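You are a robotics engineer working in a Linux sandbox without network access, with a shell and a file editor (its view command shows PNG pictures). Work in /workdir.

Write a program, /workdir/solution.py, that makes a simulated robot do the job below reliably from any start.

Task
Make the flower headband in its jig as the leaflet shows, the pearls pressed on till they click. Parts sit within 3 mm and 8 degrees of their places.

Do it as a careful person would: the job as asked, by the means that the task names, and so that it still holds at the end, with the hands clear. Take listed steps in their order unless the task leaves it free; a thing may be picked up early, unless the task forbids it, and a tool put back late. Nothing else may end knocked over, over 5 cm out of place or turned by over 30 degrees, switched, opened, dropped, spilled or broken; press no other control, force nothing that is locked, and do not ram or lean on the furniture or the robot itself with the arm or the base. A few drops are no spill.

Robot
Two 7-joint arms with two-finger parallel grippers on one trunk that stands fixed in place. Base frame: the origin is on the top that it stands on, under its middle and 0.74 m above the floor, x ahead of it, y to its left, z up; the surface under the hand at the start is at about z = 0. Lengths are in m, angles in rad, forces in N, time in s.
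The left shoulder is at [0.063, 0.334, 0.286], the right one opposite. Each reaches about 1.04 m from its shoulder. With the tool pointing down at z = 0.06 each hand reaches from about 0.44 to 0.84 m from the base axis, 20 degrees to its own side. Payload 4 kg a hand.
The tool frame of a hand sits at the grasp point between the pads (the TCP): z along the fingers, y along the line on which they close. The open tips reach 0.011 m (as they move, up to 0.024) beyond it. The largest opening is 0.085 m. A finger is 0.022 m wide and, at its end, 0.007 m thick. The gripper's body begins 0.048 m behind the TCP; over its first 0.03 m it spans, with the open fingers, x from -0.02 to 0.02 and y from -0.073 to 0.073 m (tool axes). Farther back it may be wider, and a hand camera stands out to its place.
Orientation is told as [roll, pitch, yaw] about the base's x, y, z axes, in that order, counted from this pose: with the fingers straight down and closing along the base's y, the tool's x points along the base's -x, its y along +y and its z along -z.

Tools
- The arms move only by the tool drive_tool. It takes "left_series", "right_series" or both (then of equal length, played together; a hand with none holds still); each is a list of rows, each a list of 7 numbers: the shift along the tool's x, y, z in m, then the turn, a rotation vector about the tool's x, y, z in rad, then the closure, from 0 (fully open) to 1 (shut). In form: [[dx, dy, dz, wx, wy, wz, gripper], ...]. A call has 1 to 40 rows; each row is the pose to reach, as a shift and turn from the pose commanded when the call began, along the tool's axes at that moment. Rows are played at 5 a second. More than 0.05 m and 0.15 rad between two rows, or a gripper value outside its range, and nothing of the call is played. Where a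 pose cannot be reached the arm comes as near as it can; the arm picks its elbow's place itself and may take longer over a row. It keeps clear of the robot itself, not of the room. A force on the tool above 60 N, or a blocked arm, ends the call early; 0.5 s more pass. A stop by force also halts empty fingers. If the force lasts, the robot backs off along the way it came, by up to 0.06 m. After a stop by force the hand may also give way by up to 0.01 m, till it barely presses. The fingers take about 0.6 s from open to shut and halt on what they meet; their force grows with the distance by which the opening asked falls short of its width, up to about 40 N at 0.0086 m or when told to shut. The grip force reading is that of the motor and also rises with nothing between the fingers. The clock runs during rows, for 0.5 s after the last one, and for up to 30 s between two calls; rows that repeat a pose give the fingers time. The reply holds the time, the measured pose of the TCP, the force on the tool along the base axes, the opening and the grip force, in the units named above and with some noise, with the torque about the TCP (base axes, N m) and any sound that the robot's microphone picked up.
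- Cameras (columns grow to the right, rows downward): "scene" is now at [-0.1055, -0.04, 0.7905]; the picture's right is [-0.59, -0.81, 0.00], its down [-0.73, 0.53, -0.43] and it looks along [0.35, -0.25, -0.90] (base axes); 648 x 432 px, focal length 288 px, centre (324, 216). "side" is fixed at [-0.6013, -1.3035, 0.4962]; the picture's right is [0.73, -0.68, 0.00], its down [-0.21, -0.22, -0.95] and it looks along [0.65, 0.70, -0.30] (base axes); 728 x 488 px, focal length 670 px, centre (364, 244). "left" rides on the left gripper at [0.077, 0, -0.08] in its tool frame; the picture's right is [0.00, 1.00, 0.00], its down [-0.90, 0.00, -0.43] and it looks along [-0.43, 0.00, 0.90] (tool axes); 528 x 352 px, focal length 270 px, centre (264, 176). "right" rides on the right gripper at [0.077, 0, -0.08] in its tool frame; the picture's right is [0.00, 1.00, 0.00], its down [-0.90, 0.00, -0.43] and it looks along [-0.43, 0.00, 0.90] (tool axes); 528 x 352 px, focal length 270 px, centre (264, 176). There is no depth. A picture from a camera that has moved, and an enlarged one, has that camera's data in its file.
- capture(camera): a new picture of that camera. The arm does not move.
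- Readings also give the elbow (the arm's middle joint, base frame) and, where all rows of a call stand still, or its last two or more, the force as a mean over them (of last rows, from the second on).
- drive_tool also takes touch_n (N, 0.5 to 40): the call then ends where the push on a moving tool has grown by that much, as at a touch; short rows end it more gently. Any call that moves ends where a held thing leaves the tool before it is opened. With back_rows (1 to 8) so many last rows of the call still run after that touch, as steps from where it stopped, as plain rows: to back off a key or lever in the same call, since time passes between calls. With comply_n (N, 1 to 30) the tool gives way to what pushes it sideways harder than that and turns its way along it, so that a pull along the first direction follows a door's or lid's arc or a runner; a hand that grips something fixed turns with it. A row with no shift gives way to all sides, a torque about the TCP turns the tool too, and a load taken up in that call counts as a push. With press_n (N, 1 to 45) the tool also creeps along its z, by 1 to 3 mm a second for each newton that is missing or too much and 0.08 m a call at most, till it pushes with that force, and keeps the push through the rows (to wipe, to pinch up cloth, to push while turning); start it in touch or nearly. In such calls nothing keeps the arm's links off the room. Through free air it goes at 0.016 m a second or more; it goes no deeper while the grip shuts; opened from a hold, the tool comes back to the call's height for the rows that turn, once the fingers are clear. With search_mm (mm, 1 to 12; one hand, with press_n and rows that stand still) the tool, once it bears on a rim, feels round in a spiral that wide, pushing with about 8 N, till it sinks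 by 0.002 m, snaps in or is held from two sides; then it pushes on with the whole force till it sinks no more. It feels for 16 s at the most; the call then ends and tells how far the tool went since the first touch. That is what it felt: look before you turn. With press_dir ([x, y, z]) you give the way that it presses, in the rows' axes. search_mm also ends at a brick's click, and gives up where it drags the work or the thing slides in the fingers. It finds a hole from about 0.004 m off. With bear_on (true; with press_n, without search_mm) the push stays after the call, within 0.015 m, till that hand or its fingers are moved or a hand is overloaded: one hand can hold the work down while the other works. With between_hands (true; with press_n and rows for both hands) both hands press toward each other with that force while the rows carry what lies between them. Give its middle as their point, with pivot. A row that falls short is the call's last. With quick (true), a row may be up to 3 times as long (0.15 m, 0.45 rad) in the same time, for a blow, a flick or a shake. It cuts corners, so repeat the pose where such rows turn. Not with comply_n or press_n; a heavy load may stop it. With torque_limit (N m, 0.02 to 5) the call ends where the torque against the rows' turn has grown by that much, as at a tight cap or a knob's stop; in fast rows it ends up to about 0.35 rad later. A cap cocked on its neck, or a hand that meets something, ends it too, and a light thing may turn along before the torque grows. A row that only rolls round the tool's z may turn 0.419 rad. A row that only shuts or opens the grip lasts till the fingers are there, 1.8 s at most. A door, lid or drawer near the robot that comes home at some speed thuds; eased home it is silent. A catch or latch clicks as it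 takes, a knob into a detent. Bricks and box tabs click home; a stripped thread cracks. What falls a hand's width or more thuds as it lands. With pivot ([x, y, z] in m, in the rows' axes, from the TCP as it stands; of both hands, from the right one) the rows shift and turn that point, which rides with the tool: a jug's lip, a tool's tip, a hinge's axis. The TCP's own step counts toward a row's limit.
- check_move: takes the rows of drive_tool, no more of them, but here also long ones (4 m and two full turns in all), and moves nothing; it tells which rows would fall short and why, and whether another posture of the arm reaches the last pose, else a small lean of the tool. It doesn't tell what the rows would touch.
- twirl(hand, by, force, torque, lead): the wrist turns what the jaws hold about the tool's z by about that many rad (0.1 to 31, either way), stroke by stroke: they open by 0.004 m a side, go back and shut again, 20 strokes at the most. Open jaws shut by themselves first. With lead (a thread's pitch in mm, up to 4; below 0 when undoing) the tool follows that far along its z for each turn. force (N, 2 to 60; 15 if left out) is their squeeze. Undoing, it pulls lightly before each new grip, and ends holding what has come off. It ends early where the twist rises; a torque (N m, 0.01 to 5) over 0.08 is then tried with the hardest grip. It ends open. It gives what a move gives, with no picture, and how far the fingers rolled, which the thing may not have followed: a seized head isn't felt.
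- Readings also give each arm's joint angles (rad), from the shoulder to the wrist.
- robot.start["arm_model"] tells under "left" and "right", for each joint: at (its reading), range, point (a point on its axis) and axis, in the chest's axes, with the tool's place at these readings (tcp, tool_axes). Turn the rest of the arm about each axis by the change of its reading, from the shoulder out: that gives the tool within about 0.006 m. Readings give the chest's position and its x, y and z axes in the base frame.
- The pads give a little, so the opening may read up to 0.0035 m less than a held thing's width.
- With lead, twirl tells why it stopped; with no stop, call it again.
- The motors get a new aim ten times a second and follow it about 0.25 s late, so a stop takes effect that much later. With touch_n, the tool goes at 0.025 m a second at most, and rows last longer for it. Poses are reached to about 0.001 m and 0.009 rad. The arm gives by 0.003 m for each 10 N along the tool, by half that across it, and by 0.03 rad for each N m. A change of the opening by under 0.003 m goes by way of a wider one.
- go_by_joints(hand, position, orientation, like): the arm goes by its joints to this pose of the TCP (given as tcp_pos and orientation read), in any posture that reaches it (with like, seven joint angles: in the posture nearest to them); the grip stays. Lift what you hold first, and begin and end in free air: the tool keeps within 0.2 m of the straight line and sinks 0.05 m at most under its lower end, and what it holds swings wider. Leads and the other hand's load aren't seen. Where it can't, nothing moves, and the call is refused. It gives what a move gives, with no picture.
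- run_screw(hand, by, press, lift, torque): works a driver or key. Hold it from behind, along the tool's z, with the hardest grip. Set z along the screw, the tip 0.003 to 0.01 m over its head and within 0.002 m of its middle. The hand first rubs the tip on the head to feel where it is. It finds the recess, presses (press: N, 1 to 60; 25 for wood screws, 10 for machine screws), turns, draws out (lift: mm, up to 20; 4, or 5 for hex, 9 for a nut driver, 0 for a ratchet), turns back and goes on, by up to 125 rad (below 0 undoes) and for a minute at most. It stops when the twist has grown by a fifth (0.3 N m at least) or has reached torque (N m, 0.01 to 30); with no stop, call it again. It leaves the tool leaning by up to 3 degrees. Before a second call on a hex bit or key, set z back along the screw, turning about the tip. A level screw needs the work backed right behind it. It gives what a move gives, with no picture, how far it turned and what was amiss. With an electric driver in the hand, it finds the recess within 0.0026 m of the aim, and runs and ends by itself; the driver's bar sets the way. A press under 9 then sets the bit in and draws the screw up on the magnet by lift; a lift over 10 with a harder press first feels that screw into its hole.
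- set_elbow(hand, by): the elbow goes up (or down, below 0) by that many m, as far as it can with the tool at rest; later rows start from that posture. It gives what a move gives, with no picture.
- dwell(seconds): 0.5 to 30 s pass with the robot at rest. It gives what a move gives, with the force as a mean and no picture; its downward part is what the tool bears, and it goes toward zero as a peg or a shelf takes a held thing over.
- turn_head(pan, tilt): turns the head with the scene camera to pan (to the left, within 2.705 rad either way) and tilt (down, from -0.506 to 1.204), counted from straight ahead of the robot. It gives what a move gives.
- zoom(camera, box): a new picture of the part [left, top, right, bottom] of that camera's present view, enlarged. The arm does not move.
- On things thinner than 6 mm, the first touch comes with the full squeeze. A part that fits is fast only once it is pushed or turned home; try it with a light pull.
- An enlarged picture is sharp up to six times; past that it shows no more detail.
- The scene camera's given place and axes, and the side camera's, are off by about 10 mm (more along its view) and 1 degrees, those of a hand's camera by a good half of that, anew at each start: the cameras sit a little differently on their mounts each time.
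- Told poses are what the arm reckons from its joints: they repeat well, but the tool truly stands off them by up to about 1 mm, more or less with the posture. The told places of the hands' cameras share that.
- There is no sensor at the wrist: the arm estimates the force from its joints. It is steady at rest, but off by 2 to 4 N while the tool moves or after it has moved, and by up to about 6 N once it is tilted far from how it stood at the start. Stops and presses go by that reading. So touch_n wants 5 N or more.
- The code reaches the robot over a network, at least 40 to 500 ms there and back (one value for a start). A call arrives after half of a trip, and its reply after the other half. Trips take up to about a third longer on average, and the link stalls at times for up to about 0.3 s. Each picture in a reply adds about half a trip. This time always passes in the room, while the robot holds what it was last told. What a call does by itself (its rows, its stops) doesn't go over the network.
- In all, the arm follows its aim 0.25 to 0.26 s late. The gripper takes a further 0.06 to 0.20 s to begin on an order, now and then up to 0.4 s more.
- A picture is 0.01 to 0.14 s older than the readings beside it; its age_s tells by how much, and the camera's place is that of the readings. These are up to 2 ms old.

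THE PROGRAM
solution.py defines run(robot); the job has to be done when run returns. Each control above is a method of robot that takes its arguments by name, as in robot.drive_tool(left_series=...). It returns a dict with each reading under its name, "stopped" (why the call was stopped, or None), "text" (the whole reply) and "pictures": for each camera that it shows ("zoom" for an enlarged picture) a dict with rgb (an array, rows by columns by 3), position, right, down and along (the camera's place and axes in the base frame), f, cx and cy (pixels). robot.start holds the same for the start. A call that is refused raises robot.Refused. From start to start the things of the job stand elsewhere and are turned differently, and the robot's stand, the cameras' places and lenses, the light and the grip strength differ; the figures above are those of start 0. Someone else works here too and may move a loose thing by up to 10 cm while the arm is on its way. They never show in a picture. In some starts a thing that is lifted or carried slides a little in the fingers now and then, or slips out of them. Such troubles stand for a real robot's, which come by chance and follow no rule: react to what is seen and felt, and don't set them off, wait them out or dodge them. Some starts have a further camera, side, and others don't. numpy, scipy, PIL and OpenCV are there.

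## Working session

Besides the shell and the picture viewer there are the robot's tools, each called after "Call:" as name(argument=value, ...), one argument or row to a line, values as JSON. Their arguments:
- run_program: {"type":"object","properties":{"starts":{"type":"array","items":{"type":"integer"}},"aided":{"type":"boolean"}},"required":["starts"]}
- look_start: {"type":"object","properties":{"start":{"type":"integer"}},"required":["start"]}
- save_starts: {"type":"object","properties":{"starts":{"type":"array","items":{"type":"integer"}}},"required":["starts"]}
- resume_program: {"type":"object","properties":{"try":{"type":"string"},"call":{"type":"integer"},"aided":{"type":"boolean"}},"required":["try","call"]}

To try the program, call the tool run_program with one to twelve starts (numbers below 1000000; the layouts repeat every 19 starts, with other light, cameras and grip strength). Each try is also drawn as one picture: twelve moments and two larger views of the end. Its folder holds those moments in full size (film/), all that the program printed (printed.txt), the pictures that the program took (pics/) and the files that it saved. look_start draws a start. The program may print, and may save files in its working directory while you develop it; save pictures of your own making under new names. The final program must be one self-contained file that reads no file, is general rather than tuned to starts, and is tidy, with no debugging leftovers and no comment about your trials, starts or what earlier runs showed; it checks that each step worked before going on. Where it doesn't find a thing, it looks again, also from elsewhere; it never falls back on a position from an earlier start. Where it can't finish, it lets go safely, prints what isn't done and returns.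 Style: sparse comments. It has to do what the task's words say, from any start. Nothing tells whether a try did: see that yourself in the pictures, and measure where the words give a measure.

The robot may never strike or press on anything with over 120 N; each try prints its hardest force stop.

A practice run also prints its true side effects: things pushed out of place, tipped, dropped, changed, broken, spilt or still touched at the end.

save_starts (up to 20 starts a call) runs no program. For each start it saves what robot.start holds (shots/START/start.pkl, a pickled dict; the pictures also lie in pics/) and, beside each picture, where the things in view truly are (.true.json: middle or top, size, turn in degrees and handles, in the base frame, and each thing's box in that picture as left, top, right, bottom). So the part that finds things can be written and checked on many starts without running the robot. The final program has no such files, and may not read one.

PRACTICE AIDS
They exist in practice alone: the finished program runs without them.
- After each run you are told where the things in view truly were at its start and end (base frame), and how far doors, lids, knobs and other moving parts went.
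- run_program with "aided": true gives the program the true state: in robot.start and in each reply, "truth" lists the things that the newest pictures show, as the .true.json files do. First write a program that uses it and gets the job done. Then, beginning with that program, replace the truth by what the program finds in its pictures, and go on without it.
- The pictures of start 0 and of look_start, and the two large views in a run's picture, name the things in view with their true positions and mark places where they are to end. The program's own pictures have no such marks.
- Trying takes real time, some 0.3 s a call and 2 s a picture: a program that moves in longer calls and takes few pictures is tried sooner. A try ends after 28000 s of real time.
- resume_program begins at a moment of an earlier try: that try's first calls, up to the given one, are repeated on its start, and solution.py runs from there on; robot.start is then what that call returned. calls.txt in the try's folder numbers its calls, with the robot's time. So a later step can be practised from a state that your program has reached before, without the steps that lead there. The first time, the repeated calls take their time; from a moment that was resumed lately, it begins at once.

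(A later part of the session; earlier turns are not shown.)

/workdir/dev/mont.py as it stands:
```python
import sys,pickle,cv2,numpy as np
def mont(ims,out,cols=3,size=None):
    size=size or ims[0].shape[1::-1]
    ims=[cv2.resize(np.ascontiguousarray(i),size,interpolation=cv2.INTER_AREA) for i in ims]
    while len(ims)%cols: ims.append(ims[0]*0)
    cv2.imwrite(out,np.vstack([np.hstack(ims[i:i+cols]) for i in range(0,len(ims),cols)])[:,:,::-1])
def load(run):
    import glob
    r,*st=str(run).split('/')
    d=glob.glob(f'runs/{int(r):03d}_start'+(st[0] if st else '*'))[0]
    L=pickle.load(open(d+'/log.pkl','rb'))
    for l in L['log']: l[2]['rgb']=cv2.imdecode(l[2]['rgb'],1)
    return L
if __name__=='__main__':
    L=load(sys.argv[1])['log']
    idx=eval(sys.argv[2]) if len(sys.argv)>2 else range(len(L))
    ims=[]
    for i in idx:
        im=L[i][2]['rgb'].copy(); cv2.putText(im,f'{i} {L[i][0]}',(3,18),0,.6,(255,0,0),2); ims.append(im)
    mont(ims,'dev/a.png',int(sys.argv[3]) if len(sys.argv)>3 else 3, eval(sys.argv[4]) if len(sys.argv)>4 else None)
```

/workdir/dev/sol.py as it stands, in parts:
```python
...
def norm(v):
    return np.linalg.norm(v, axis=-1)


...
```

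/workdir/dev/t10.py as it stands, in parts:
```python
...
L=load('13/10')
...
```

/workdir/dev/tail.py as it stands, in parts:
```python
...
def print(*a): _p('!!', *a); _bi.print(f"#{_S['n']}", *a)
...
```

```bash
cd /workdir && cat src/c_fit.py
```

```text
# ---------------------------------------------------------------- measuring things exactly

Shape = namedtuple('Shape', 'feature outline')
Fit = namedtuple('Fit', 'pose share fix')


def prism(points, normals, low, high):
    def outline(eye):
        away = np.sum((points - eye) * normals, 1) > 0
        return points + UP * np.where(away, high, low)[:, None], normals, np.cross(UP, normals)
    return outline


def band_shape():
    arc = heading(np.linspace(-ARC_END + 0.03, ARC_END - 0.03, 130))
    rim = heading(np.linspace(-2.2, 2.2, 50))
    points = [(ARC_R + ARC_HALF_WIDTH) * arc, (ARC_R - ARC_HALF_WIDTH) * arc]
    normals = [arc, -arc]
    free = np.all([norm(points[0] - post_foot(post)) > PAD_R + 0.002 for post in POSTS], 0)
    points[0], normals[0] = points[0][free], arc[free]
    for post, (angle, _) in POSTS.items():
        normals.append(turned(rim, np.array(angle)))
        points.append(post_foot(post) + PAD_R * normals[-1])
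    for side in (1, -1):
        points.append((ARC_R + np.linspace(-0.001, 0.001, 6))[:, None] * heading(side * ARC_END))
        normals.append(np.tile(heading(side * (ARC_END + pi / 2)), (6, 1)))
    return Shape('band', prism(np.vstack(points), np.vstack(normals), 0.0005, BAND_H - 0.0005))


def ring_shape(kind):
    ring = RINGS[kind]
    (long, wide), half = ring.cap, heading(np.linspace(-1.35, 1.35, 17))
    yaws = like_turns(kind)
    points = turned(half * [long, wide, 0] + [ring.tip - long, 0, 0], yaws).reshape(-1, 3)
    normals = turned(half * [wide, long, 0], yaws).reshape(-1, 3)
    normals /= norm(normals)[:, None]

    def outline(eye):
        # The outline runs where the sight line grazes the rounded edge.
        surface = np.cross(points - eye, np.cross(UP, normals)) * np.copysign(1, eye[2])
        surface /= norm(surface)[:, None]
        return points + 0.45 * RING_H * (surface - normals), surface, np.cross(points - eye, surface) / norm(eye)
    return Shape(kind, outline)


def pearl_outline(eye):
    axes = square_to(eye / norm(eye))
    normals = circle(72) @ axes.T
    grazing = normals + axes[:, 2] * PEARL_R / norm(eye)
    rims = heading(np.arctan2(grazing[:, 1], grazing[:, 0]))[:, None] * PEARL_PROFILE[:, :1] + UP * PEARL_PROFILE[:, 1:]
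    farthest = np.argmax(np.sum(rims * grazing[:, None], -1), 1)
    return rims[np.arange(len(rims)), farthest], normals, np.cross(axes[:, 2], normals)


def arc_shape():
    arc = heading(np.linspace(-ARC_END + 0.06, ARC_END - 0.06, 110))
    normals = np.vstack([arc, -arc])
    return Shape('light', prism(ARC_R * np.vstack([arc, arc]) + ARC_HALF_WIDTH * normals, normals, 0, 0))


def plate_outline(eye):
    edge, out = plate_edges(24)
    away = np.sum((edge - eye) * out, 1) > 0
    return edge[away], -out[away], np.cross(UP, out[away])


SHAPES = {'arc': arc_shape(), 'plate': Shape('light', plate_outline), 'band': band_shape(),
          'pearl': Shape('white', pearl_outline), **{kind: ring_shape(kind) for kind in RINGS}}
GRAIN = 0.000125
CAMERA_DOUBT = np.array([0.005, 0.005, 0.008, 0.012, 0.012, 0.012])


def find_edges(view, shape, pose, reach, covered):
    """Seeks the shape's outline within reach of where the pose puts it."""
    local, normals, tangents = shape.outline(apply(inv(pose), view.eye))
    points = apply(pose, local)
    shown = view.shows(points) & ~hidden_by(points, view.eye, covered)
    local, points, normals, tangents = local[shown], points[shown], normals[shown], tangents[shown]
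    pixels = view.project(points)
    along = view.project(apply(pose, local + 1e-4 * tangents)) - pixels
    across = np.c_[along[:, 1], -along[:, 0]] / norm(along)[:, None]
    gain = np.sum(across * (view.project(apply(pose, local + 1e-4 * normals)) - pixels), 1)
    across *= np.sign(gain)[:, None]
    metres = norm(points - view.eye) / view.f
    steps = np.linspace(-1, 1, 61)
    span = np.maximum(reach / metres, 3.0)[:, None]
    probes = pixels[:, None] + (span * steps)[..., None] * across[:, None]
    gap = np.maximum(span / 20, 1.5)[..., None] * across[:, None]
    drop = view.contrast(shape.feature, probes - gap, probes + gap)
    best = np.argmax(drop * (1 - 0.4 * steps ** 2), 1)
    peak = drop[np.arange(len(best)), best]
    near_peak = abs(steps - steps[best][:, None]) * span < np.maximum(span / 10, 2)
    weight = np.maximum(drop - 0.6 * peak[:, None], 0) * near_peak
    offset = span[:, 0] * (weight @ steps) / (weight.sum(1) + 1e-9)
    found = pixels + offset[:, None] * across
    good = (peak > 0.08) & (best > 0) & (best < len(steps) - 1) & view.inside(found, 2)
    return local[good], found[good], across[good] * metres[good, None], len(local)


def hidden_by(points, eye, discs):
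    hidden = np.zeros(len(points), bool)
    for centre, radius in discs:
        cross = eye + (points - eye) * ((centre[2] - eye[2]) / (points[:, 2] - eye[2]))[:, None]
        hidden |= norm(cross - centre) < radius
    return hidden


def refine(kind, views, pose, spread, reach=0.003, least=0.0007, fix=None, covered=(), shaded=False):
    """Fits a part's pose to its outline in the views; with fix, the camera's mounting too.

    spread is the doubt about the given pose, in its own axes: three shifts and three turns.
    """
    shape = SHAPES[kind]
    doubt = np.maximum(np.r_[spread, CAMERA_DOUBT if fix is not None else []], 1e-7)
    x = np.r_[np.zeros(6), fix if fix is not None else []] / doubt

    def moved(x):
        return nudged(pose, (x * doubt)[:6])

    def misses(x, edges):
        part, out = moved(x), []
        for view, (local, found, across, _) in zip(views, edges):
            camera = view.pose if fix is None else nudged(view.told, (x * doubt)[6:])
            out.append(np.sum((view.project(apply(part, local), camera) - found) * across, 1))
        return np.concatenate(out)

    for window in [*np.maximum(reach * np.array([1, 0.6, 0.3]), 2 * least), 1.6 * least, least]:
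        # A part's own colour tells its outline from others; any change of colour places it more exactly.
        if (window < 2 * least and shape.feature != 'light') or (shaded and shape.feature == 'white'):
            shape = shape._replace(feature='any')
        edges = [find_edges(view, shape, moved(x), window, covered) for view in views]
        trust = np.concatenate([np.full(len(e[0]), min(1, 30 / max(len(e[0]), 1))) for e in edges]) / 1e-4 ** 2
        for scale in (window / 2, window / 3, window / 4, window / 4):
            miss = misses(x, edges)
            slopes = np.stack([misses(x + 1e-3 * e, edges) - miss for e in np.eye(len(x))], 1) / 1e-3
            weighted = slopes.T * trust / (1 + (miss / scale) ** 2) ** 2
            x = x - np.linalg.solve(weighted @ slopes + np.eye(len(x)), weighted @ miss + x)
        if fix is not None:
            for view in views:
                view.pose = nudged(view.told, (x * doubt)[6:])
    share = np.sum(abs(misses(x, edges)) < 0.0004) / max(sum(e[3] for e in edges), 20)
    return Fit(moved(x), share, (x * doubt)[6:])


def measure(kind, view, pose, reach, covered=(), depth=0.004, needed=0.68, free=False):
    """The part's pose near the given one. Unless free, its height and tilt stand if the picture agrees with them."""
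    turnable = 0.1 * (kind != 'pearl')
    yaws = np.array([0, 1, -1]) * like_turns(kind)[1] / 3 if kind in RINGS else [0]
    for shaded, tiltable, yaw in itertools.product((False, True), (0, turnable), yaws):
        fit = refine(kind, [view], pose @ frame(yaw=yaw), [depth] * 3 + [tiltable, tiltable, turnable], reach,
                     covered=covered, shaded=shaded)
        if fit.share > (0.5 if kind == 'band' else needed) and norm((fit.pose - pose)[:3, 3]) < 0.008 + 2 * depth:
            break
    else:
        return None
    close = dict(reach=0, covered=covered, shaded=True)
    gap = inv(pose) @ refine(kind, [view], fit.pose, [depth] * 3 + [turnable] * 3, **close).pose
    if tilt_of(gap) > min(0.002 / radius_of(kind), deg(4.5)):
        return pose @ gap
    gap = frame(gap[:3, 3], yaw=yaw_of(gap))
    if free:
        return pose @ gap
    agrees = abs(gap[2, 3]) < (0.002 if kind == 'pearl' else 0.0015)
    gap[2, 3] *= not agrees
    return refine(kind, [view], pose @ gap, [0.002, 0.002, 0.002 * (not agrees), 0, 0, turnable], **close).pose


def ring_posture(kind, views, centre, covered):
    """The best fit of a ring that may lean any way."""
    leans = [np.zeros(3)] + [deg(tilt) * heading(deg(a)) for tilt in (25, 50, 85) for a in range(tilt, 360 + tilt, 45)]
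    trials = [frame(centre, turn(lean) @ turn(UP * like_turns(kind)[1] * third / 3))
              for lean in leans for third in range(3)]
    fits = [refine(kind, views, trial, [0.01] * 3 + [0.25] * 3, 0.004, covered=covered) for trial in trials]
    best = max(fits, key=lambda fit: fit.share)
    return best._replace(pose=best.pose @ frame(rotation=turn([pi * (best.pose[2, 2] < 0), 0, 0])))


def shows_underside(view, pose):
    """Whether a ring's hole ends in the wide mouth that only its underside has."""
    offsets = np.linspace(-0.0015, 0.0015, 13)
    centres = np.array([[(x, y, RING_H / 2)] for x in offsets for y in offsets])
    within, without = (view.project(apply(pose, centres + (UNDERSIDE_MOUTH_R + d) * circle(36)))
                       for d in (-0.0003, 0.0003))
    return np.percentile(view.contrast('any', within, without), 20, axis=1).max() > 0.08


def edges_about(view, point, half):
    """A plane through the point, square to the line of sight, and a map of how near an edge each spot on it is."""
    plane = frame(point, square_to((point - view.eye) / norm(point - view.eye)))
    x, y = np.meshgrid(*[np.arange(-half, half, GRAIN)] * 2)
    pixels = view.project(apply(plane, np.stack([x, y, 0 * x], -1)))
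    image = cv2.GaussianBlur(np.stack([view.sample(k, pixels) for k in range(3)], -1), (0, 0), 1.0)
    edges = cv2.Canny(np.clip(190 * image, 0, 255).astype(np.uint8), 8, 16, L2gradient=True)
    return plane, np.exp(-np.minimum(cv2.distanceTransform(~edges, cv2.DIST_L2, 5) * GRAIN / 0.0003, 5) ** 2)


def find_ball(view, point, reach):
    """The centre of a pale ball of a pearl's size near the point, or None."""
    plane, edges = edges_about(view, point, reach + 0.01)
    radii = np.hypot(*np.meshgrid(*[np.arange(-0.01, 0.01, GRAIN)] * 2))
    found = []
    for scale in np.linspace(0.91, 1.21, 11):
        rim = (abs(radii - scale * BALL_R) < 0.0001).astype(np.float32)
        _, share, _, cell = cv2.minMaxLoc(cv2.matchTemplate(edges, rim / rim.sum(), cv2.TM_CCORR))
        found.append((share, scale, apply(plane, [*(np.array(cell) * GRAIN - reach), 0])))
    share, scale, centre = max(found, key=lambda item: item[0])
    body = view.project(centre + np.vstack([r * circle(24) for r in (0.003, 0.005, 0.007)]) @ plane[:3, :3].T)
    pale = np.median(view.sample('white', body) / (view.sample('light', body) + 1e-6)) > 0.5
    return view.eye + (centre - view.eye) / scale if share > 0.58 and pale else None


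def pearl_support(view, centre, axes):
    """For each way that a pearl's top may point: how much of its ball, flat and hole would show, and how much does."""
    plane, edges = edges_about(view, centre, 0.012)
    axes = axes @ plane[:3, :3]
    spokes, middle = np.einsum('nij,kj->nki', square_to(axes), circle(48)), (BALL_DROP - PEARL_FOOT) * axes[:, None]
    ball, flat, hole = BALL_R * circle(48) + 0 * middle, middle + FLAT_R * spokes, middle + HOLE_R * spokes
    facing = np.tile(ramp(axes[:, 2:], 0.05, 0.3), 48)
    uncut = np.sum((ball - middle) * axes[:, None], -1) > 0
    weights = np.hstack([uncut, 0.7 * np.maximum(facing, flat[..., 2] < 0), 0.5 * facing])
    points = np.hstack([ball, flat, hole])
    cells = (points[..., :2] / (1 + points[..., 2:] / norm(centre - view.eye)) + 0.012) / GRAIN
    cols, rows = np.moveaxis(cells.round().astype(int), -1, 0)
    shifts = itertools.product(range(-6, 7), repeat=2)
    return weights.sum(1), np.max([np.sum(weights * edges[rows + i, cols + j], 1) for i, j in shifts], 0)


def pearl_posture(views, centre):
    """The pose of a pearl that may lie any way up, or None if the views don't agree on one."""
    sightings = [(view, find_ball(view, centre, 0.012)) for view in views]
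    sightings = [(view, point) for view, point in sightings if point is not None]
    if len(sightings) < 2:
        return None
    rays = np.array([(point - view.eye) / norm(point - view.eye) for view, point in sightings])
    across = np.eye(3) - 0.999 * rays[:, :, None] * rays[:, None]
    centre = np.linalg.solve(across.sum(0), sum(A @ point for A, (_, point) in zip(across, sightings)))
    heights = np.linspace(1, -1, 1200)
    axes = np.sqrt(1 - heights ** 2)[:, None] * heading(2.4 * np.arange(len(heights))) + heights[:, None] * UP
    due, shown = np.mean([pearl_support(view, centre, axes) for view, _ in sightings], 0)
    # A slight tilt hardly shows, and a pearl doesn't rest at one.
    best = np.argmax(shown - 0.6 * due + 2.5 * (heights == 1))
    return frame(centre + BALL_DROP * axes[best], square_to(axes[best])) if shown[best] > 0.7 * due[best] else None
```

```bash
cd /workdir && cat src/d_arm.py; sed -n 1,75p src/b_view.py; cat dev/z7.py; cat dev/build.sh
```

```text
# ---------------------------------------------------------------- the arms

DOWN = np.diag([-1.0, 1.0, -1.0, 1.0])
MOUNT = frame([0.077, 0, -0.0804], turn([0, deg(-25.5), 0]) @ turn(UP * pi / 2))
WRIST = np.array([0, 0, -0.3095, 1])
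NEAREST, FARTHEST, MOST_TWIST = 0.257, 0.722, 2.85
FULL_OPENING, FINGER_HALF = 0.085, 0.011


def pointing(position, yaw, lean=0.0):
    """The tool's pose with the fingers down, leaning about the line on which they close."""
    return frame(position, turn(UP * yaw) @ turn([0, lean, 0])) @ DOWN


def line(start, end, stride=0.04):
    step = step_to(start, end)
    count = int(max(norm(step[:3]) / stride, norm(step[3:]) / 0.13)) + 1
    return [nudged(start, step * (i + 1) / count) for i in range(count)]


def zoom_box(picture, camera, centre, radius):
    local = apply(inv(camera), centre)
    size = np.array(picture['rgb'].shape[1::-1])
    half = size / size[1] * np.clip(picture['f'] * radius / local[2], size[1] / 12, size[1] / 2)
    middle = np.clip(picture['f'] * local[:2] / local[2] + [picture['cx'], picture['cy']], half, size - half)
    return np.r_[middle - half, middle + half].tolist()


class Arm:
    def __init__(self, robot, side):
        self.robot, self.side = robot, side
        self.outward = 1 if side == 'left' else -1
        start = robot.start
        points = start['arm_model'][side]['point']
        self.shoulder = np.add(start['chest position'], [points[0][0], points[0][1], points[1][2]])
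        self.picture = start['pictures'][side]
        self.grey, self.fix = grey_of(self.picture['rgb']), np.zeros(6)
        self.offset, self.looks = np.zeros(3), 0
        self.read(start)
        self.mount = inv(self.pose) @ View(self.picture, self.grey).told
        if norm(step_to(MOUNT, self.mount)) < 0.006:
            self.mount = MOUNT
        self.aim = self.pose
        self.opening = FULL_OPENING
        self.jig = self.grip = self.held = None
        self.heard = ''

    def read(self, reply):
        side = self.side
        self.told = dict(position=list(reply[side + '_tcp_pos']), orientation=list(reply[side + '_orientation']))
        rotation = Rotation.from_euler('xyz', self.told['orientation']).as_matrix()
        self.pose = frame(self.offset + self.told['position'], rotation) @ DOWN
        self.width, self.joints = reply[side + '_width'], list(reply[side + '_joint angles'])

    def bearing(self, poses):
        out = (poses @ WRIST)[..., :3] - self.shoulder
        return np.arctan2(out[..., 1], out[..., 0])

    def twist(self, poses):
        """About the last joint's angle: 0 with the camera facing the arm's own foot."""
        return wrap(yaw_of(poses @ DOWN) - self.bearing(poses) - pi)

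    def present_twist(self):
        joint = -self.outward * self.joints[6]
        return joint + wrap(self.twist(self.aim) - joint)

    def is_wound_up(self):
        return abs(self.joints[2]) > 1.0 or self.joints[5] < 0

    def unwind(self):
        """Turns the shoulder and the wrist back from the ends of their range, high above the table."""
        self.rise(max(0.35 - self.aim[2, 3], 0), 0.04)
        first, last = -self.outward * self.bearing(self.pose), -self.outward * self.twist(self.pose)
        relaxed = [float(first), 0, 0, 1.6, 0, 1.6, float(last)]
        with suppress(self.robot.Refused):
            self.read(self.robot.go_by_joints(hand=self.side, like=relaxed, **self.told))
            self.aim = self.pose

    def rows(self, poses, short=True):
        closure = float(np.clip(1 - self.opening / FULL_OPENING, 0, 1))
        rows = [np.zeros(6)]
        for step in (step_to(self.aim, pose) for pose in poses):
            if norm(step[3:] - rows[-1][3:]) > pi:
                step[3:] *= 1 - 2 * pi / norm(step[3:])
            gap = step - rows[-1]
            count = int(short * max(norm(gap[:3]) / 0.049, norm(gap[3:]) / 0.147)) + 1
            rows += list(np.linspace(rows[-1], step, count + 1)[1:])
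        return {self.side + '_series': [[*row.tolist(), closure] for row in rows[1:]]}

    def can_follow(self, poses):
        picks = np.unique(np.linspace(0, len(poses) - 1, 40).round().astype(int))
        try:
            reply = self.robot.check_move(**self.rows([poses[i] for i in picks], short=False))
        except self.robot.Refused:
            return False
        return 'every row is in reach' in reply['text']

    def drive(self, poses, **options):
        """Plays the poses and tells whether the tool got to the last one."""
        for part in np.array_split(np.array(poses), (len(poses) + 19) // 20):
            way = (part[-1] - self.aim)[:3, 3]
            reply = self.robot.drive_tool(**self.rows(part), **options)
            self.read(reply)
            self.heard += str(reply.get('heard', ''))
            miss = step_to(part[-1], self.pose)
            close = norm(miss[:3]) < 0.008 and norm(miss[3:]) < 0.04
            arrived = close and not reply['stopped'] and 'press_n' not in options
            if arrived:
                # Rows count from the commanded pose, which isn't told: each free move corrects the guess at it.
                self.aim = nudged(part[-1], 0.6 * miss * (not options and norm(way) > 0.003))
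            elif 'touch_n' in options and 'on the line' in str(reply['stopped']):
                self.aim = shifted(part[-1], way * ((self.pose - part[-1])[:3, 3] @ way) / (way @ way))
            else:
                self.aim = self.pose
            if self.held is not None and not self.is_holding():
                raise Trouble('it slipped out of the fingers')
            if not arrived:
                return False
        return True

    def go(self, pose, stride=0.04, **options):
        return self.drive(line(self.aim, pose, stride) + [pose], **options)

    def rise(self, by, stride=0.015, **options):
        return self.go(shifted(self.aim, UP * by), stride, **options)

    def set_opening(self, opening):
        self.opening = min(opening, FULL_OPENING)
        self.drive([self.aim] * 3)

    def is_holding(self):
        return abs(self.width - self.grip.width) < 0.0035

    def take(self, grip):
        """Closes on a part that lies as the grip expects."""
        self.grip = grip
        self.set_opening(grip.width - 0.009)
        if not self.is_holding():
            self.set_opening(grip.gape)
            raise Trouble('the fingers did not get it')
        self.held = inv(grip.hold)

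    def let_go(self):
        self.held = None
        self.set_opening(self.grip.width + 0.008)

    def look(self, centre=None, radius=None):
        if centre is None:
            picture = self.robot.capture(camera=self.side)['pictures'][self.side]
        else:
            box = zoom_box(self.picture, nudged(self.pose @ self.mount, self.fix), centre, radius)
            picture = self.robot.zoom(camera=self.side, box=box)['pictures']['zoom']
        view = View(picture, self.grey, self.fix)
        view.hand = (view.told @ inv(self.mount), self.width)
        # The tool's readings stand a little off the camera's; everything is reckoned by the camera's.
        self.looks += 1
        self.offset = self.offset + (view.hand[0] - self.pose)[:3, 3] / self.looks
        self.pose = view.hand[0]
        return view


# ---------------------------------------------------------------- pictures

def grey_of(rgb):
    """The colour that this camera gives the grey table."""
    px = rgb[::3, ::3].reshape(-1, 3).astype(float)
    px = px[(px.min(1) > 50) & (px.max(1) < 250)]
    if len(px) < 100:
        return np.full(3, 170.0)
    chroma = np.log(px[:, [0, 2]] / px[:, [1]])
    centre = np.zeros(2)
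    for radius in (0.25, 0.12, 0.06, 0.04):
        distance = norm(chroma - centre)
        near = distance <= max(radius, np.percentile(distance, 2))
        centre = np.median(chroma[near], 0)
    return np.exp([centre[0], 0, centre[1]]) * np.median(px[near, 1])


class View:
    """A picture with the camera's corrected pose, and maps of how much each pixel looks like a part."""

    def __init__(self, picture, grey, fix=np.zeros(6)):
        balance = np.stack([np.interp(np.arange(256), [0, level, 255], [0, 1, 255 / grey.mean()]) for level in grey], 1)
        self.rgb = balance.astype(np.float32)[picture['rgb'], [0, 1, 2]]
        u, _, vt = np.linalg.svd(np.array([picture['right'], picture['down'], picture['along']], float).T)
        self.told = frame(picture['position'], u @ vt)
        self.pose = nudged(self.told, fix)
        self.f = picture['f']
        self.centre = np.array([picture['cx'], picture['cy']]) - 0.5
        self.size = np.array(self.rgb.shape[1::-1])
        self.hand = None
        self.maps = {}

    @property
    def eye(self):
        return self.pose[:3, 3]

    def project(self, points, pose=None):
        local = apply(inv(self.pose if pose is None else pose), points)
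        return self.f * local[..., :2] / np.maximum(local[..., 2:], 1e-6) + self.centre

    def rays(self, pixels):
        xy = (np.asarray(pixels, float) - self.centre) / self.f
        return np.concatenate([xy, np.ones_like(xy[..., :1])], -1) @ self.pose[:3, :3].T

    def at_height(self, point, z):
        return self.eye + (point - self.eye) * (z - self.eye[2]) / (point[2] - self.eye[2])

    def inside(self, pixels, margin=1):
        return np.all((pixels >= margin) & (pixels <= self.size - 1 - margin), -1)

    def shows(self, points):
        seen = self.inside(self.project(points))
        return seen if self.hand is None else seen & ~behind_fingers(points, self.eye, *self.hand)

    def sample(self, name, pixels):
        return map_coordinates(self.map(name), [pixels[..., 1], pixels[..., 0]], order=1, mode='nearest')

    def contrast(self, name, within, without):
        if name == 'any':
            return norm(np.stack([self.sample(k, within) - self.sample(k, without) for k in range(3)], -1))
        return self.sample(name, within) - self.sample(name, without)

    def map(self, name):
        if name not in self.maps:
            smooth = cv2.GaussianBlur(self.rgb, (0, 0), 0.7)
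            low, high = smooth.min(2), smooth.max(2)
            if name in HUES:
                hue, saturation, _ = cv2.split(cv2.cvtColor(smooth, cv2.COLOR_RGB2HSV))
                middle, half = HUES[name]
                least = {'blue': 0.3, 'pink': 0.08, 'band': 0.08}.get(name, 0.15)
                value = (ramp(abs(wrap(hue - middle, 360)), half + 7, half - 7)
                         * ramp(saturation, least, least + 0.2) * ramp(high, 0.2, 0.4))
            elif name == 'white':
import glob,pickle,collections,sys,re
from dbg import *
N = {'green': 'leaf ring', 'blue': 'medium petal ring', 'purple': 'medium petal ring'}
B=[];C=[]
for f in sorted(glob.glob('runs/01[5-7]*/log.pkl')+glob.glob('runs/019*/log.pkl')+glob.glob('runs/02[0-2]*/log.pkl')):
    L=pickle.load(open(f,'rb')); st=int(re.search(r'start(\d+)',f)[1])%19
    if st in (5,6): continue
    true=np.array([.27,round((L['jig'][1,3]-.025)/.05)*.05+.025]); J={}; rows=collections.defaultdict(list)
    for F in L['fits']:
        i=F['views'][0][0]
        if i is None: continue
        cam=L['log'][i][1]
        if F['who']=='calibrate' and F['kind']=='arc': J[cam]=F['out'][0]
        if F['spread'] is None and F['kind'] in N and F['out'][1] and L['log'][i][0].endswith('observe'):
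            p=F['out'][0][:3,3]; c=[np.array(t['centre']) for t in L['log'][i][3]['truth'] if t['name']==N[F['kind']]]
            if not c: continue
            q=min(c,key=lambda c:norm(c-p))
            if norm(p-q)<.005:
                loc=apply(inv(J[cam]),p)[:2]-(q[:2]-true); rows[(cam,tuple(F['views'][0][1][:3,3].round(2)))].append(loc)
    for k,v in rows.items():
        if len(v)>=3: B.append((norm(np.mean(v,0))*1e3,f[5:-8],k[0],np.mean(v,0)*1e3,len(v)))
    C+= [np.degrees(yaw_of(j)) for j in J.values()]
B.sort(key=lambda b:-b[0]); print(len(B),np.percentile([b[0] for b in B],[50,75,90,95,100])); [print(b) for b in B[:10]]
print('jig yaw err',np.percentile(np.abs(C),[50,75,90,95,100]))
cd /workdir; cat src/[a-y]_*.py > dev/sol.py
if [ "$1" = dev ]; then cat dev/sol.py dev/tail.py > solution.py; fi
if [ "$1" = fault ]; then cat dev/sol.py dev/tail.py dev/fault.py > solution.py; fi
if [ "$1" = final ]; then cp dev/sol.py solution.py; fi
```

```bash
cd /workdir && export OMP_NUM_THREADS=1 && cat > dev/z8.py <<'E'
import glob,pickle,re,numpy as np
out=[]
for f in sorted(glob.glob('runs/0*/log.pkl')):
    try: L=pickle.load(open(f,'rb'))
    except Exception: continue
    st=int(re.search(r'start(\d+)',f)[1])%19
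    if st in (5,6) or 'jig' not in L or L['jig'] is None: continue
    true=np.array([.27,round((L['jig'][1,3]-.025)/.05)*.05+.025])
    posts=true+np.array([[.077,0],[.0554,.0535],[.0554,-.0535]])
    worst=(0,)
    for l in L['log']:
        if len(l)<4: continue
        for t in l[3].get('truth',[]):
            if 'ring' in t['name'] or 'snap pearl'==t['name']:
                c=np.array(t['centre']); d=np.linalg.norm(posts-c[:2],axis=1).min()
                if d<.006 and c[2]<.0515 and t.get('tilt',0)<2 and 'observe' in l[0]: worst=max(worst,(round(d*1e3,2),t['name'],l[3]['call'],tuple(c)))
    out.append((worst,f[5:-8]))
out.sort(reverse=True)
for o in out[:15]: print(o)
print(len(out),np.percentile([o[0][0] for o in out if o[0][0]],[50,75,90,95,100]))
E
python3 dev/z8.py; PYTHONPATH=dev python3 dev/z7.py; grep -h straightened runs/0{19,20,21,22}*/printed.txt | cut -d' ' -f2- | sort | uniq -c
```

```text
((np.float64(3.9), 'small petal ring', 307, (np.float64(0.329), np.float64(-0.023), np.float64(0.035))), '015_start28')
((np.float64(3.47), 'medium petal ring', 1190, (np.float64(0.323), np.float64(-0.431), np.float64(0.029))), '017_start27')
((np.float64(3.0), 'small petal ring', 987, (np.float64(0.328), np.float64(-0.127), np.float64(0.035))), '021_start20')
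((np.float64(3.0), 'medium petal ring', 471, (np.float64(0.328), np.float64(-0.323), np.float64(0.029))), '016_start27')
((np.float64(3.0), 'medium petal ring', 176, (np.float64(0.328), np.float64(-0.127), np.float64(0.029))), '015_start20')
((np.float64(3.0), 'leaf ring', 386, (np.float64(0.347), np.float64(-0.372), np.float64(0.029))), '015_start27')
((np.float64(3.0), 'leaf ring', 255, (np.float64(0.347), np.float64(-0.472), np.float64(0.029))), '015_start19')
((np.float64(2.87), 'medium petal ring', 600, (np.float64(0.324), np.float64(-0.431), np.float64(0.029))), '016_start34')
((np.float64(2.83), 'small petal ring', 978, (np.float64(0.323), np.float64(0.18), np.float64(0.035))), '017_start32')
((np.float64(2.83), 'small petal ring', 358, (np.float64(0.323), np.float64(-0.43), np.float64(0.035))), '022_start27')
((np.float64(2.83), 'large petal ring', 311, (np.float64(0.349), np.float64(-0.473), np.float64(0.035))), '015_start21')
((np.float64(2.65), 'medium petal ring', 298, (np.float64(0.328), np.float64(-0.021), np.float64(0.029))), '015_start22')
((np.float64(2.65), 'medium petal ring', 242, (np.float64(0.328), np.float64(-0.128), np.float64(0.029))), '022_start20')
((np.float64(2.53), 'medium petal ring', 226, (np.float64(0.325), np.float64(-0.126), np.float64(0.029))), '020_start20')
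((np.float64(2.24), 'small petal ring', 512, (np.float64(0.346), np.float64(-0.377), np.float64(0.041))), '022_start34')
92 [1.68  2.215 2.974 3.    3.9  ]
     28 straightened band jig
      5 straightened blue right
      1 straightened pearl middle
      4 straightened pearl right
      1 straightened purple left
      3 straightened yellow rightTraceback (most recent call last):
  File "/workdir/dev/z7.py", line 2, in <module>
    from dbg import *
  File "/workdir/dev/dbg.py", line 1, in <module>
    import cv2,numpy as np,pickle
ModuleNotFoundError: No module named 'cv2'
```

```bash
cd /workdir && grep -n "def viewpoints" -A32 src/e_plan.py; grep -n "def routes" -A40 src/e_plan.py
```

```text
182:    def viewpoints(self, arm, target, distance, sight=(0, -0.3), twist=None):
183-        """Poses from which the arm's camera sees the target in the given direction of its picture; the best first."""
184-        ray = np.array([*sight, 1.0])
185-        offset = apply(arm.mount, distance * ray / norm(ray))
186-        poses = np.array([pointing(np.zeros(3), yaw, lean) for yaw in deg(np.arange(0, 360, 15)) for lean in LEANS])
187-        poses[:, :3, 3] = target - poses[:, :3, :3] @ offset
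188-        wanted = arm.present_twist() if twist is None else twist
189-        cost = self.strain(arm, poses, hand_spheres(arm.opening))
190-        cost += (0.3 if twist is None else 2) * abs(arm.twist(poses) - wanted)
191-        return [(cost[i], poses[i]) for i in np.argsort(cost) if np.isfinite(cost[i])]
192-
193-    def failures(self, pick):
194-        return sum(norm((pick - T)[:3, 3]) < 0.015 and abs(pick[:3, 1] @ T[:3, 1]) > 0.9 for T in self.failed)
195-
196-    def choices(self, arms, kind, pose, grips, goals, discs, busy):
197-        """Arm, grip and goal for moving a part; the least awkward first."""
198-        found = []
199-        goals = np.array(goals)
200-        seat_z = goals[0, 2, 3] - foot_of(kind)
201-        for arm, grip in itertools.product(arms, grips):
202-            pick, puts = (pose @ grip.hold)[None], goals @ grip.hold
203-            spheres = hand_spheres(grip.gape)
204-            cost = max(self.strain(arm, np.vstack([pick, [shifted(pick[0], UP * HOVER)]]), spheres))
205-            if np.isinf(cost):
206-                continue
207-            cost = cost + np.maximum(self.strain(arm, puts, spheres),
208-                                     self.strain(arm, np.array([shifted(T, UP * HOVER) for T in puts]), spheres))
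209-            cost += 6 * ramp(grip_room(kind, pose, grip, discs), 0.003, -0.001)
210-            cost += 6 * ramp(finger_room(puts, grip.width + 0.008, seat_z + 0.001, discs), 0.003, -0.001)
211-            cost += 3 * self.failures(pick[0])
212-            cost += grip.cost + 0.15 * abs(arm.twist(puts) - arm.twist(pick))
213-            cost += 0.1 * abs(arm.twist(pick) - arm.present_twist()) if arm is busy else 1.2
214-            found += [(c, arm, grip, goal) for c, goal in zip(cost, goals) if np.isfinite(c)]
144:    def routes(self, arm, start, end, spheres, twist=None):
145-        """Clear ways between two poses in free air, swinging round the arm's foot; the best first."""
146-        ends = np.array([start, end])
147-        twists, bearings = arm.twist(ends), arm.bearing(ends)
148-        twists[0] = twists[0] if twist is None else twist
149-        radii, heights = norm((ends @ WRIST)[:, :2] - arm.shoulder[:2]), ends[:, 2, 3]
150-        leans = [rotvec_of(frame(yaw=-yaw_of(T @ DOWN)) @ T @ DOWN) for T in ends]
151-        t = np.linspace(0, 1, 200)
152-        bearing = np.interp(t, [0, 1], bearings)
153-        yaw = bearing + np.interp(t, [0, 1], twists) + pi
154-        rotations = (Rotation.from_rotvec(yaw[:, None] * UP)
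155-                     * Rotation.from_rotvec(leans[0] + t[:, None] * (leans[1] - leans[0])))
156-        poses = np.tile(np.eye(4), (len(t), 1, 1))
157-        poses[:, :3, :3] = rotations.as_matrix() @ DOWN[:3, :3]
158-        to_wrist = poses[:, :3, :3] @ WRIST[:3]
159-        share = np.clip(0.1 / (abs(bearings[1] - bearings[0]) * radii.mean() + 1e-6), 0.25, 0.5)
160-        middle = np.sin(pi / 2 * ramp(np.minimum(t, 1 - t), 0, share))
161-        climb = ramp(t, 0, 2 * share) if heights[1] > heights[0] else ramp(t, 1 - 2 * share, 1)
162-        least = min(0.015, self.clearance(ends, spheres).min() - 0.003)
163-        found = []
164-        for arch, bulge in itertools.product((0, 0.06, 0.15, 0.28), (0, -0.04, 0.04, -0.1, 0.1, -0.2, -0.35)):
165-            z = heights[0] + (heights[1] - heights[0]) * climb + arch * middle
166-            above = z + to_wrist[:, 2] - arm.shoulder[2]
167-            inner, outer = (np.sqrt(np.maximum(span ** 2 - above ** 2, 0.2 ** 2)) for span in (NEAREST, FARTHEST))
168-            radius = np.interp(t, [0, 1], radii) + bulge * middle
169-            radius += (np.clip(radius, inner, outer) - radius) * ramp(np.minimum(t, 1 - t), 0, 0.1)
170-            poses[:, :3, 3] = arm.shoulder + radius[:, None] * heading(bearing) - to_wrist
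171-            poses[:, 2, 3] = z
172-            clear = self.clearance(poses[::3], spheres).min()
173-            if clear > least:
174-                strides = np.maximum(norm(np.diff(poses[:, :3, 3], axis=0)) / 0.04,
175-                                     (rotations[:-1].inv() * rotations[1:]).magnitude() / 0.115)
176-                way = np.r_[0, np.cumsum(strides)]
177-                picks = np.searchsorted(way, np.linspace(0, way[-1], int(way[-1]) + 2)[1:] - 1e-9)
178-                length = norm(np.diff(poses[:, :3, 3], axis=0)).sum()
179-                found.append((length + 2 * arch + 10 * max(0.035 - clear, 0), list(poses[picks[:-1]]) + [end]))
180-        return [poses for _, poses in sorted(found, key=lambda item: item[0])]
181-
182-    def viewpoints(self, arm, target, distance, sight=(0, -0.3), twist=None):
183-        """Poses from which the arm's camera sees the target in the given direction of its picture; the best first."""
184-        ray = np.array([*sight, 1.0])
```

```bash
cd /workdir && export OMP_NUM_THREADS=1 && python3 dev/z7.py; cat dev/dbg.py | head -30; cat dev/ed.py; cat dev/lg.sh; cat dev/fault.py
```

```text
313 [0.41 0.56 0.78 0.9  3.54]
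(np.float64(3.53695182953432), '021_start20', 'right', array([-3.5 ,  0.48]), 3)
(np.float64(2.1735368313513743), '021_start20', 'right', array([-2.16, -0.21]), 9)
(np.float64(2.1016174475052414), '021_start20', 'right', array([-2.05,  0.45]), 4)
(np.float64(1.949472942033441), '021_start20', 'right', array([-1.95,  0.01]), 9)
(np.float64(1.7510414365910325), '021_start20', 'right', array([-1.65, -0.59]), 10)
(np.float64(1.5066107056495492), '020_start20', 'right', array([-1.5, -0.1]), 5)
(np.float64(1.2549710914241534), '022_start34', 'right', array([-0.08,  1.25]), 9)
(np.float64(1.2116927161393898), '021_start22', 'left', array([-0.32, -1.17]), 3)
(np.float64(1.2025496656314292), '021_start20', 'right', array([-1.2 , -0.05]), 3)
(np.float64(1.124649513664116), '020_start29', 'right', array([-0.7 , -0.88]), 7)
jig yaw err [0.12 0.19 0.32 0.41 0.65]
import cv2,numpy as np,pickle
import sol
from sol import *
from mont import mont
def overlay(v,kind,T,k=1.0,covered=()):
    im=np.clip(v.rgb*160,0,255).astype(np.uint8); im=cv2.resize(im,None,fx=k,fy=k,interpolation=cv2.INTER_CUBIC)
    sh=SHAPES[kind]; loc,_,_=sh.outline(apply(inv(T),v.eye)); P=apply(T,loc); ok=v.shows(P)&~hidden_by(P,v.eye,covered)
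    for (x,y),o in zip((v.project(P)+.5)*k-.5,ok):
        if abs(x)<5000 and abs(y)<5000: cv2.circle(im,(int(x*16),int(y*16)),14,(0,0,255) if o else (255,160,0),-1,cv2.LINE_AA,4)
    return im
np.set_printoptions(precision=2,suppress=True,linewidth=200)
from mont import load
def views_of(L,n):
    F=L['fits'][n]; out=[]
    for i,pose,hand in F['views']:
        tag,cam,p,x=L['log'][i]
        v=View(p,L['grey'][cam],L['fix'].get(cam,np.zeros(6))); v.hand=hand
        if 'fix' not in F['k']: v.pose=pose
        out.append(v)
    return out
def show(L,n,k=1.0):
    F=L['fits'][n]; v=views_of(L,n)[-1]; im=overlay(v,F['kind'],F['out'][0],k,F['k'].get('covered',()))
    cv2.putText(im,f"{n} {F['who']} {F['out'][1]:.2f}",(3,18),0,.6,(255,0,0),2); return im
if __name__=='__main__':
    import sys
    ims=[]; cols=3; k=1
    for a in sys.argv[1:]:
        if a[0]=='c': cols=int(a[1:]); continue
        if a[0]=='k': k=float(a[1:]); continue
        r,ns=a.split(':'); L=load(r)
def sub(f,a,b):
    f='src/'+f; s=open(f).read(); assert s.count(a)==1,(f,a,s.count(a)); open(f,'w').write(s.replace(a,b))
def between(f,a,b,new):
    f='src/'+f; s=open(f).read(); i=s.index(a); j=s.index(b,i) if b else len(s); open(f,'w').write(s[:i]+new+s[j:])
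# usage: lg.sh run/start from to  (call numbers)
r=${1%/*}; s=${1#*/}
awk -v a=$2 -v b=$3 '/^  #[0-9]+/{n=substr($1,2)+0} n>=a&&n<=b' runs/$(printf %03d $r)_start$s/log.txt | sed -E 's/ q=\[[^]]*\] el=\[[^]]*\]//; s/ +/ /g; s/the force on the tool changed by as much as was asked; the commanded pose now lies on the line.*/TOUCH/; s/-0\. /0 /g' | cut -c1-${4:-210}


# ======== development only: made-up troubles, to exercise the recoveries
import zlib as _zl, collections as _co
_F = {'rng': None, 'done': _co.Counter(), 'mode': None}
_RATE = {'band': 0.0, 'pearl': 0.75, 'yellow': 0.6, 'white': 0.6}; _OTHER = 0.25; _MOST = 2
_MODES = ['early', 'way', 'late', 'late', 'late']
_pick = Job.pick
def _fpick(job, kind, arm, grip, pose):
    _pick(job, kind, arm, grip, pose)
    if _F['rng'] is None: _F['rng'] = np.random.default_rng(_zl.crc32(job.robot.start['pictures']['scene']['rgb'].tobytes()))
    rng, key = _F['rng'], job.todo[0]; _F['mode'] = None
    if _sys._getframe(1).f_code.co_name == 'relay': return
    if _F['done'][key] < (1 if kind == 'pearl' else _MOST) and rng.random() < _RATE.get(kind, _OTHER):
        _F['mode'] = rng.choice(_MODES)
        print('FAULT', kind, key[1], _F['mode'])
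    _F['done'][key] += 1
Job.pick = _fpick
_drive = Arm.drive
def _fdrive(arm, poses, **k):
    mode, rng = _F['mode'], _F['rng']
    if arm.held is not None and mode in ('early', 'way', 'late'):
        _F['mode'] = None
        n = {'early': 1, 'way': int(rng.integers(1, len(poses))), 'late': len(poses) - int(rng.integers(0, 3))}[mode]
        _drive(arm, poses[:max(n, 1)], **k)
        arm.opening = arm.grip.width + 0.014
        return _drive(arm, [arm.aim] * 3)
    return _drive(arm, poses, **k)
Arm.drive = _fdrive
_lih = Job.look_in_hand
def _flih(job, kind, arm, view=None):
    _lih(job, kind, arm, view)
    if _F['mode'] == 'down':
        _F['mode'] = None; raise Trouble('made-up')
    if _F['mode'] == 'miss':
        _F['n'] = _F.get('n', 0) + 1
        if _F['n'] % 2 == 0 or kind == 'band': _F['mode'] = None
        arm.held = shifted(arm.held, (0.0045 if kind == 'band' else 0.0026) * heading(_F['rng'].uniform(0, 6.3)))
Job.look_in_hand = _flih
```

```bash
cd /workdir && grep -n "calibrate" runs/021_start20/log.txt | grep fit | sed -E 's/ +/ /g' | cut -c1-230; echo; grep -n "calibrate" runs/022_start20/log.txt | grep fit | sed -E 's/ +/ /g' | cut -c1-230; sh dev/lg.sh 21/20 1 60 160 | grep -v "err=" | grep -v fit | head -70
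```

```text
13: fit0 calibrate arc x1 p=[269.99 -74.06 12. ] yaw=-4.0 d=[-2.96 -0.77 0. ] [ 0. -0. 0.] share=0.97 [ 0.03 -0.09 1.58 5.14 -1.22 -0.55] 
16: fit1 calibrate arc x2 p=[269.63 -74. 12. ] yaw=-4.0 d=[-0.36 0.04 0. ] [-0. -0. -0.] share=0.96 [-0.54 -1.3 1.32 2.09 0.89 0.37] 
19: fit2 calibrate arc x3 p=[270.43 -74.29 12. ] yaw=-4.0 d=[ 0.82 -0.24 0. ] [ 0. 0. -0.] share=0.96 [-2.07 -0.56 1.85 1.84 7.06 -8.5 ] 
22: fit3 calibrate arc x4 p=[270.36 -74.3 12. ] yaw=-4.0 d=[-0.07 -0.02 0. ] [ 0. -0. -0.] share=0.94 [-2.12 -0.47 1.76 2.4 7.39 -8.86] 
25: fit4 calibrate arc x5 p=[270.39 -74.31 12. ] yaw=-4.0 d=[ 0.03 -0. 0. ] [ 0. -0. 0.] share=0.95 [-2.32 -0.73 1.68 1.29 8.02 -8.51] 
28: fit5 calibrate arc x6 p=[270.35 -74.32 12. ] yaw=-4.0 d=[-0.04 -0.02 0. ] [ 0. -0. -0.] share=0.92 [-2.19 -0.72 1.68 1.42 7.6 -8.47] 
29: fit6 calibrate plate x6 p=[269.85 -74.21 12. ] yaw=0.2 d=[-0.51 0.08 0. ] [ 0. -0. 4.17] share=0.24 
30: fit7 calibrate arc x6 p=[270.36 -74.32 12. ] yaw=0.2 d=[0. 0. 0.] [ 0. -0. -0.] share=0.92 [-2.2 -0.77 1.68 1.17 7.63 -8.43] 
37: fit8 calibrate arc x1 p=[270.63 -82.02 12. ] yaw=-0.0 d=[-1.73 2.3 -0. ] [-0. -0. -0.] share=0.98 [-0.09 1.55 -7.55 7.17 4.33 2.13] 
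40: fit9 calibrate arc x2 p=[271.73 -75.56 12. ] yaw=-0.0 d=[ 1.11 6.45 -0. ] [-0. -0. -0.] share=0.97 [ 7.01 1.07 -7.69 7.52 2.07 3.43] 
43: fit10 calibrate arc x3 p=[272.01 -75.12 12. ] yaw=-0.0 d=[ 0.28 0.45 -0. ] [-0. -0. -0.] share=0.96 [ 7.29 -0.13 -8.05 2.92 2.9 3.01] 
46: fit11 calibrate arc x4 p=[271.98 -75.2 12. ] yaw=-0.0 d=[-0.03 -0.09 -0. ] [-0. 0. -0.] share=0.96 [ 7.29 0.18 -7.85 4. 2.8 2.49] 
49: fit12 calibrate arc x5 p=[272.48 -74.91 12. ] yaw=-0.0 d=[0.5 0.29 0. ] [-0. 0. -0.] share=0.91 [ 6.29 -1.97 -8.48 -4.11 6.94 7.25] 
52: fit13 calibrate arc x6 p=[272.5 -74.87 12. ] yaw=0.0 d=[0.02 0.04 0. ] [-0. 0. 0.] share=0.78 [ 5.94 -2.43 -8.43 -5.73 8.22 8.1 ] 
53: fit14 calibrate plate x6 p=[272.79 -74.12 12. ] yaw=0.2 d=[0.28 0.75 0. ] [0. 0. 0.18] share=0.19 
54: fit15 calibrate arc x6 p=[272.51 -74.89 12. ] yaw=0.2 d=[ 0. -0.02 0. ] [-0. 0. 0.] share=0.79 [ 6.2 -2.22 -8.5 -5. 7.26 7.76] 

13: fit0 calibrate arc x1 p=[269.77 -74. 12. ] yaw=2.0 d=[-3.25 -0.39 0. ] [ 0. -0. 0.] share=0.97 [ 0.03 -0.03 1.37 6.48 -1.15 -0.55] 
16: fit1 calibrate arc x2 p=[269.78 -74.15 12. ] yaw=2.0 d=[ 0. -0.14 0. ] [-0. -0. -0.] share=0.97 [-0.66 -1.1 1.22 2.81 0.63 0.31] 
19: fit2 calibrate arc x3 p=[270.56 -74.53 12. ] yaw=2.0 d=[ 0.77 -0.41 0. ] [ 0. -0. -0.] share=0.96 [-2. -0.39 1.65 2.33 6.04 -9.83] 
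22: fit3 calibrate arc x4 p=[270.39 -74.4 12. ] yaw=2.0 d=[-0.17 0.13 -0. ] [-0. -0. 0.] share=0.95 [ -1.73 0.05 1.64 4.14 5.91 -10.93] 
25: fit4 calibrate arc x5 p=[270.38 -74.36 12. ] yaw=2.0 d=[-0. 0.04 -0. ] [ 0. -0. 0.] share=0.96 [ -1.97 -0.03 1.52 3.71 6.94 -10.91] 
28: fit5 calibrate arc x6 p=[270.3 -74.4 12. ] yaw=2.0 d=[-0.08 -0.03 -0. ] [ 0. -0. -0.] share=0.93 [ -1.69 0.1 1.6 4.4 6. -10.99] 
29: fit6 calibrate plate x6 p=[269.68 -74.21 12. ] yaw=0.4 d=[-0.62 0.2 0. ] [-0. -0. -1.59] share=0.19 
30: fit7 calibrate arc x6 p=[270.31 -74.4 12. ] yaw=0.4 d=[ 0. 0. -0.] [ 0. -0. -0.] share=0.92 [ -1.67 0.09 1.59 4.36 5.97 -10.96] 
37: fit8 calibrate arc x1 p=[270.55 -82.04 12. ] yaw=-0.0 d=[-1.75 0.86 -0. ] [-0. -0. -0.] share=0.97 [-0.03 1.58 -7.75 7.06 3.37 1.61] 
40: fit9 calibrate arc x2 p=[271.42 -75.36 12. ] yaw=-0.0 d=[ 0.86 6.68 -0. ] [-0. -0. -0.] share=0.97 [ 7.08 0.76 -8.08 6.99 1.55 3.2 ] 
43: fit10 calibrate arc x3 p=[271.63 -74.95 12. ] yaw=-0.0 d=[ 0.21 0.41 -0. ] [-0. -0. -0.] share=0.96 [ 7.04 -0.38 -8.39 2.75 3.36 2.78] 
46: fit11 calibrate arc x4 p=[271.63 -75.21 12. ] yaw=-0.0 d=[ 0. -0.26 -0. ] [-0. 0. -0.] share=0.84 [ 7.95 1.41 -7.62 8.95 0.18 0.35] 
49: fit12 calibrate arc x5 p=[272.41 -74.79 12. ] yaw=-0.0 d=[ 0.78 0.42 -0. ] [-0. 0. -0.] share=0.75 [ 6.81 -1.72 -8.68 -2.63 5.4 8.11] 
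52: fit13 calibrate arc x6 p=[272.5 -74.9 12. ] yaw=-0.0 d=[ 0.09 -0.11 0. ] [-0. 0. -0.] share=0.66 [ 5.44 -1.65 -8.18 -2.19 10.87 8.57] 
53: fit14 calibrate plate x6 p=[272.89 -74.49 12. ] yaw=0.1 d=[0.39 0.41 0. ] [0. 0. 0.09] share=0.18 
54: fit15 calibrate arc x6 p=[272.44 -74.83 12. ] yaw=0.1 d=[-0.06 0.07 -0. ] [ 0. -0. -0.] share=0.65 [ 6.75 -1.43 -8.6 -1.46 5.74 7.85] 
 #2 t=5.4 l n=19 p=[225.4 471.5 399.7] w=85.3 F=[0.6, 0.6, 0.1] 
 #3 t=10.0 l n=18 p=[-39.6 602.5 399.4] w=85.3 F=[-0.7, -0.4, 0.8] 
 #5 t=14.9 r n=18 p=[ 179.5 -525.7 399.7] w=85.3 F=[0.1, -1.1, -0.7] 
 #6 t=19.1 r n=17 p=[ -39.5 -601.9 399.5] w=85.3 F=[0.5, -1.3, -0.7] 
 #7 pic 0 scene survey
 #8 pic 1 scene survey
 #9 pic 2 scene survey
 #10 pic 3 scene survey
 #12 t=27.3 l n=19 p=[254.1 379.7 377.6] w=85.3 F=[0.7, -0.2, 0.8] 
 #13 t=32.0 l n=18 p=[276.5 -87.5 193.8] w=85.3 F=[0.8, 0.6, -1.3] 
 #14 pic 4 left calibrate
 #15 pic 5 left calibrate
 #17 t=36.8 l n=11 p=[357.6 -74. 124.7] w=85.3 F=[-0.5, 0.8, 0.3] 
 #18 pic 6 left calibrate
 #20 t=40.1 l n=7 p=[163.8 -69.5 171.1] w=85.3 F=[-0.2, -0.3, 0.7] 
 #21 pic 7 left calibrate
 #23 t=44.2 l n=11 p=[247.7 -51.5 116.4] w=85.3 F=[-0.6, -0.9, -0.6] 
 #24 pic 8 left calibrate
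 #26 t=48.4 l n=11 p=[279.9 20.3 161.5] w=85.3 F=[-0.3, 0.6, -0.2] 
 #27 pic 9 left calibrate
 #29 t=51.9 l n=8 p=[ 314.5 -150.1 124.2] w=85.3 F=[0.7, 1.3, -1.4] 
 #30 pic 10 left calibrate
 #32 t=57.5 l n=14 p=[304.6 347.6 338. ] w=85.3 F=[0.0, -0.1, -0.7] 
 #33 t=61.9 l n=14 p=[-39.3 601.9 400.3] w=85.3 F=[0.4, -1.2, -1.6] 
 #35 t=66.6 r n=17 p=[ 253.6 -422.2 387. ] w=85.3 F=[0.1, -3.1, 1.6] 
 #36 t=70.6 r n=16 p=[280.9 -76.8 193.3] w=85.3 F=[0.1, -1.5, 1.4] 
 #37 pic 11 right calibrate
 #38 pic 12 right calibrate
 #40 t=74.7 r n=8 p=[ 227.1 -157.3 125.5] w=85.3 F=[1.1, 0.1, 1.0] 
 #41 pic 13 right calibrate
 #43 t=78.7 r n=11 p=[ 373.7 -107.2 171.7] w=85.3 F=[-1.2, -2.9, 1.3] 
 #44 pic 14 right calibrate
 #46 t=81.8 r n=6 p=[242.5 -92.4 116.4] w=85.3 F=[1.0, -0.1, -0.6] 
 #47 pic 15 right calibrate
 #49 t=85.9 r n=11 p=[345. -14.9 161.4] w=85.3 F=[1.5, 0.9, -0.2] 
 #50 pic 16 right calibrate
 #52 t=89.0 r n=6 p=[184.9 -75.3 125. ] w=85.3 F=[0.9, -0.8, 1.0] 
 #53 pic 17 right calibrate
== band jig t=89.0 call=53 leads [(0.82, 224, 148)]
 #55 t=96.1 r n=8 p=[209.4 156.7 217.3] w=85.3 F=[2.0, -1.5, 1.1] 
 #56 pic 18 right inspect
 #57 pic 19 right inspect
 plan right lean=0 hold=[21.03 57.79 25.92] w=0.005 twist=73->-73
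 #60 t=102.5 r n=14 p=[195.8 125.3 148. ] w=18.8 F=[1.4, -0.3, -0.2] 
```

```bash
cd /workdir && export OMP_NUM_THREADS=1 && for r in 22/20 22/34 22/27; do s=${r#*/}; grep -n "observe band" runs/022_start$s/log.txt | tail -2 | cut -c1-120; done; grep -n "calibrate arc x6" runs/022_start20/log.txt | cut -c1-60; sed -n 30,45p dev/dbg.py
```

```text
28:    fit5 calibrate arc x6 p=[270.3 -74.4  12. ] yaw=2.0 d
30:    fit7 calibrate arc x6 p=[270.31 -74.4   12.  ] yaw=0.
52:    fit13 calibrate arc x6 p=[272.5 -74.9  12. ] yaw=-0.0
54:    fit15 calibrate arc x6 p=[272.44 -74.83  12.  ] yaw=0
        r,ns=a.split(':'); L=load(r)
        for n in ns.split(','):
            if n[0]=='p':
                im=L['log'][int(n[1:])][2]['rgb'].copy(); im=cv2.resize(im,(int(528*k),int(352*k))); cv2.putText(im,f"{n} {L['log'][int(n[1:])][0]}",(3,18),0,.6,(255,0,0),2); ims.append(im)
            else: ims.append(show(L,int(n),k))
    mont(ims,'dev/a.png',cols)
```

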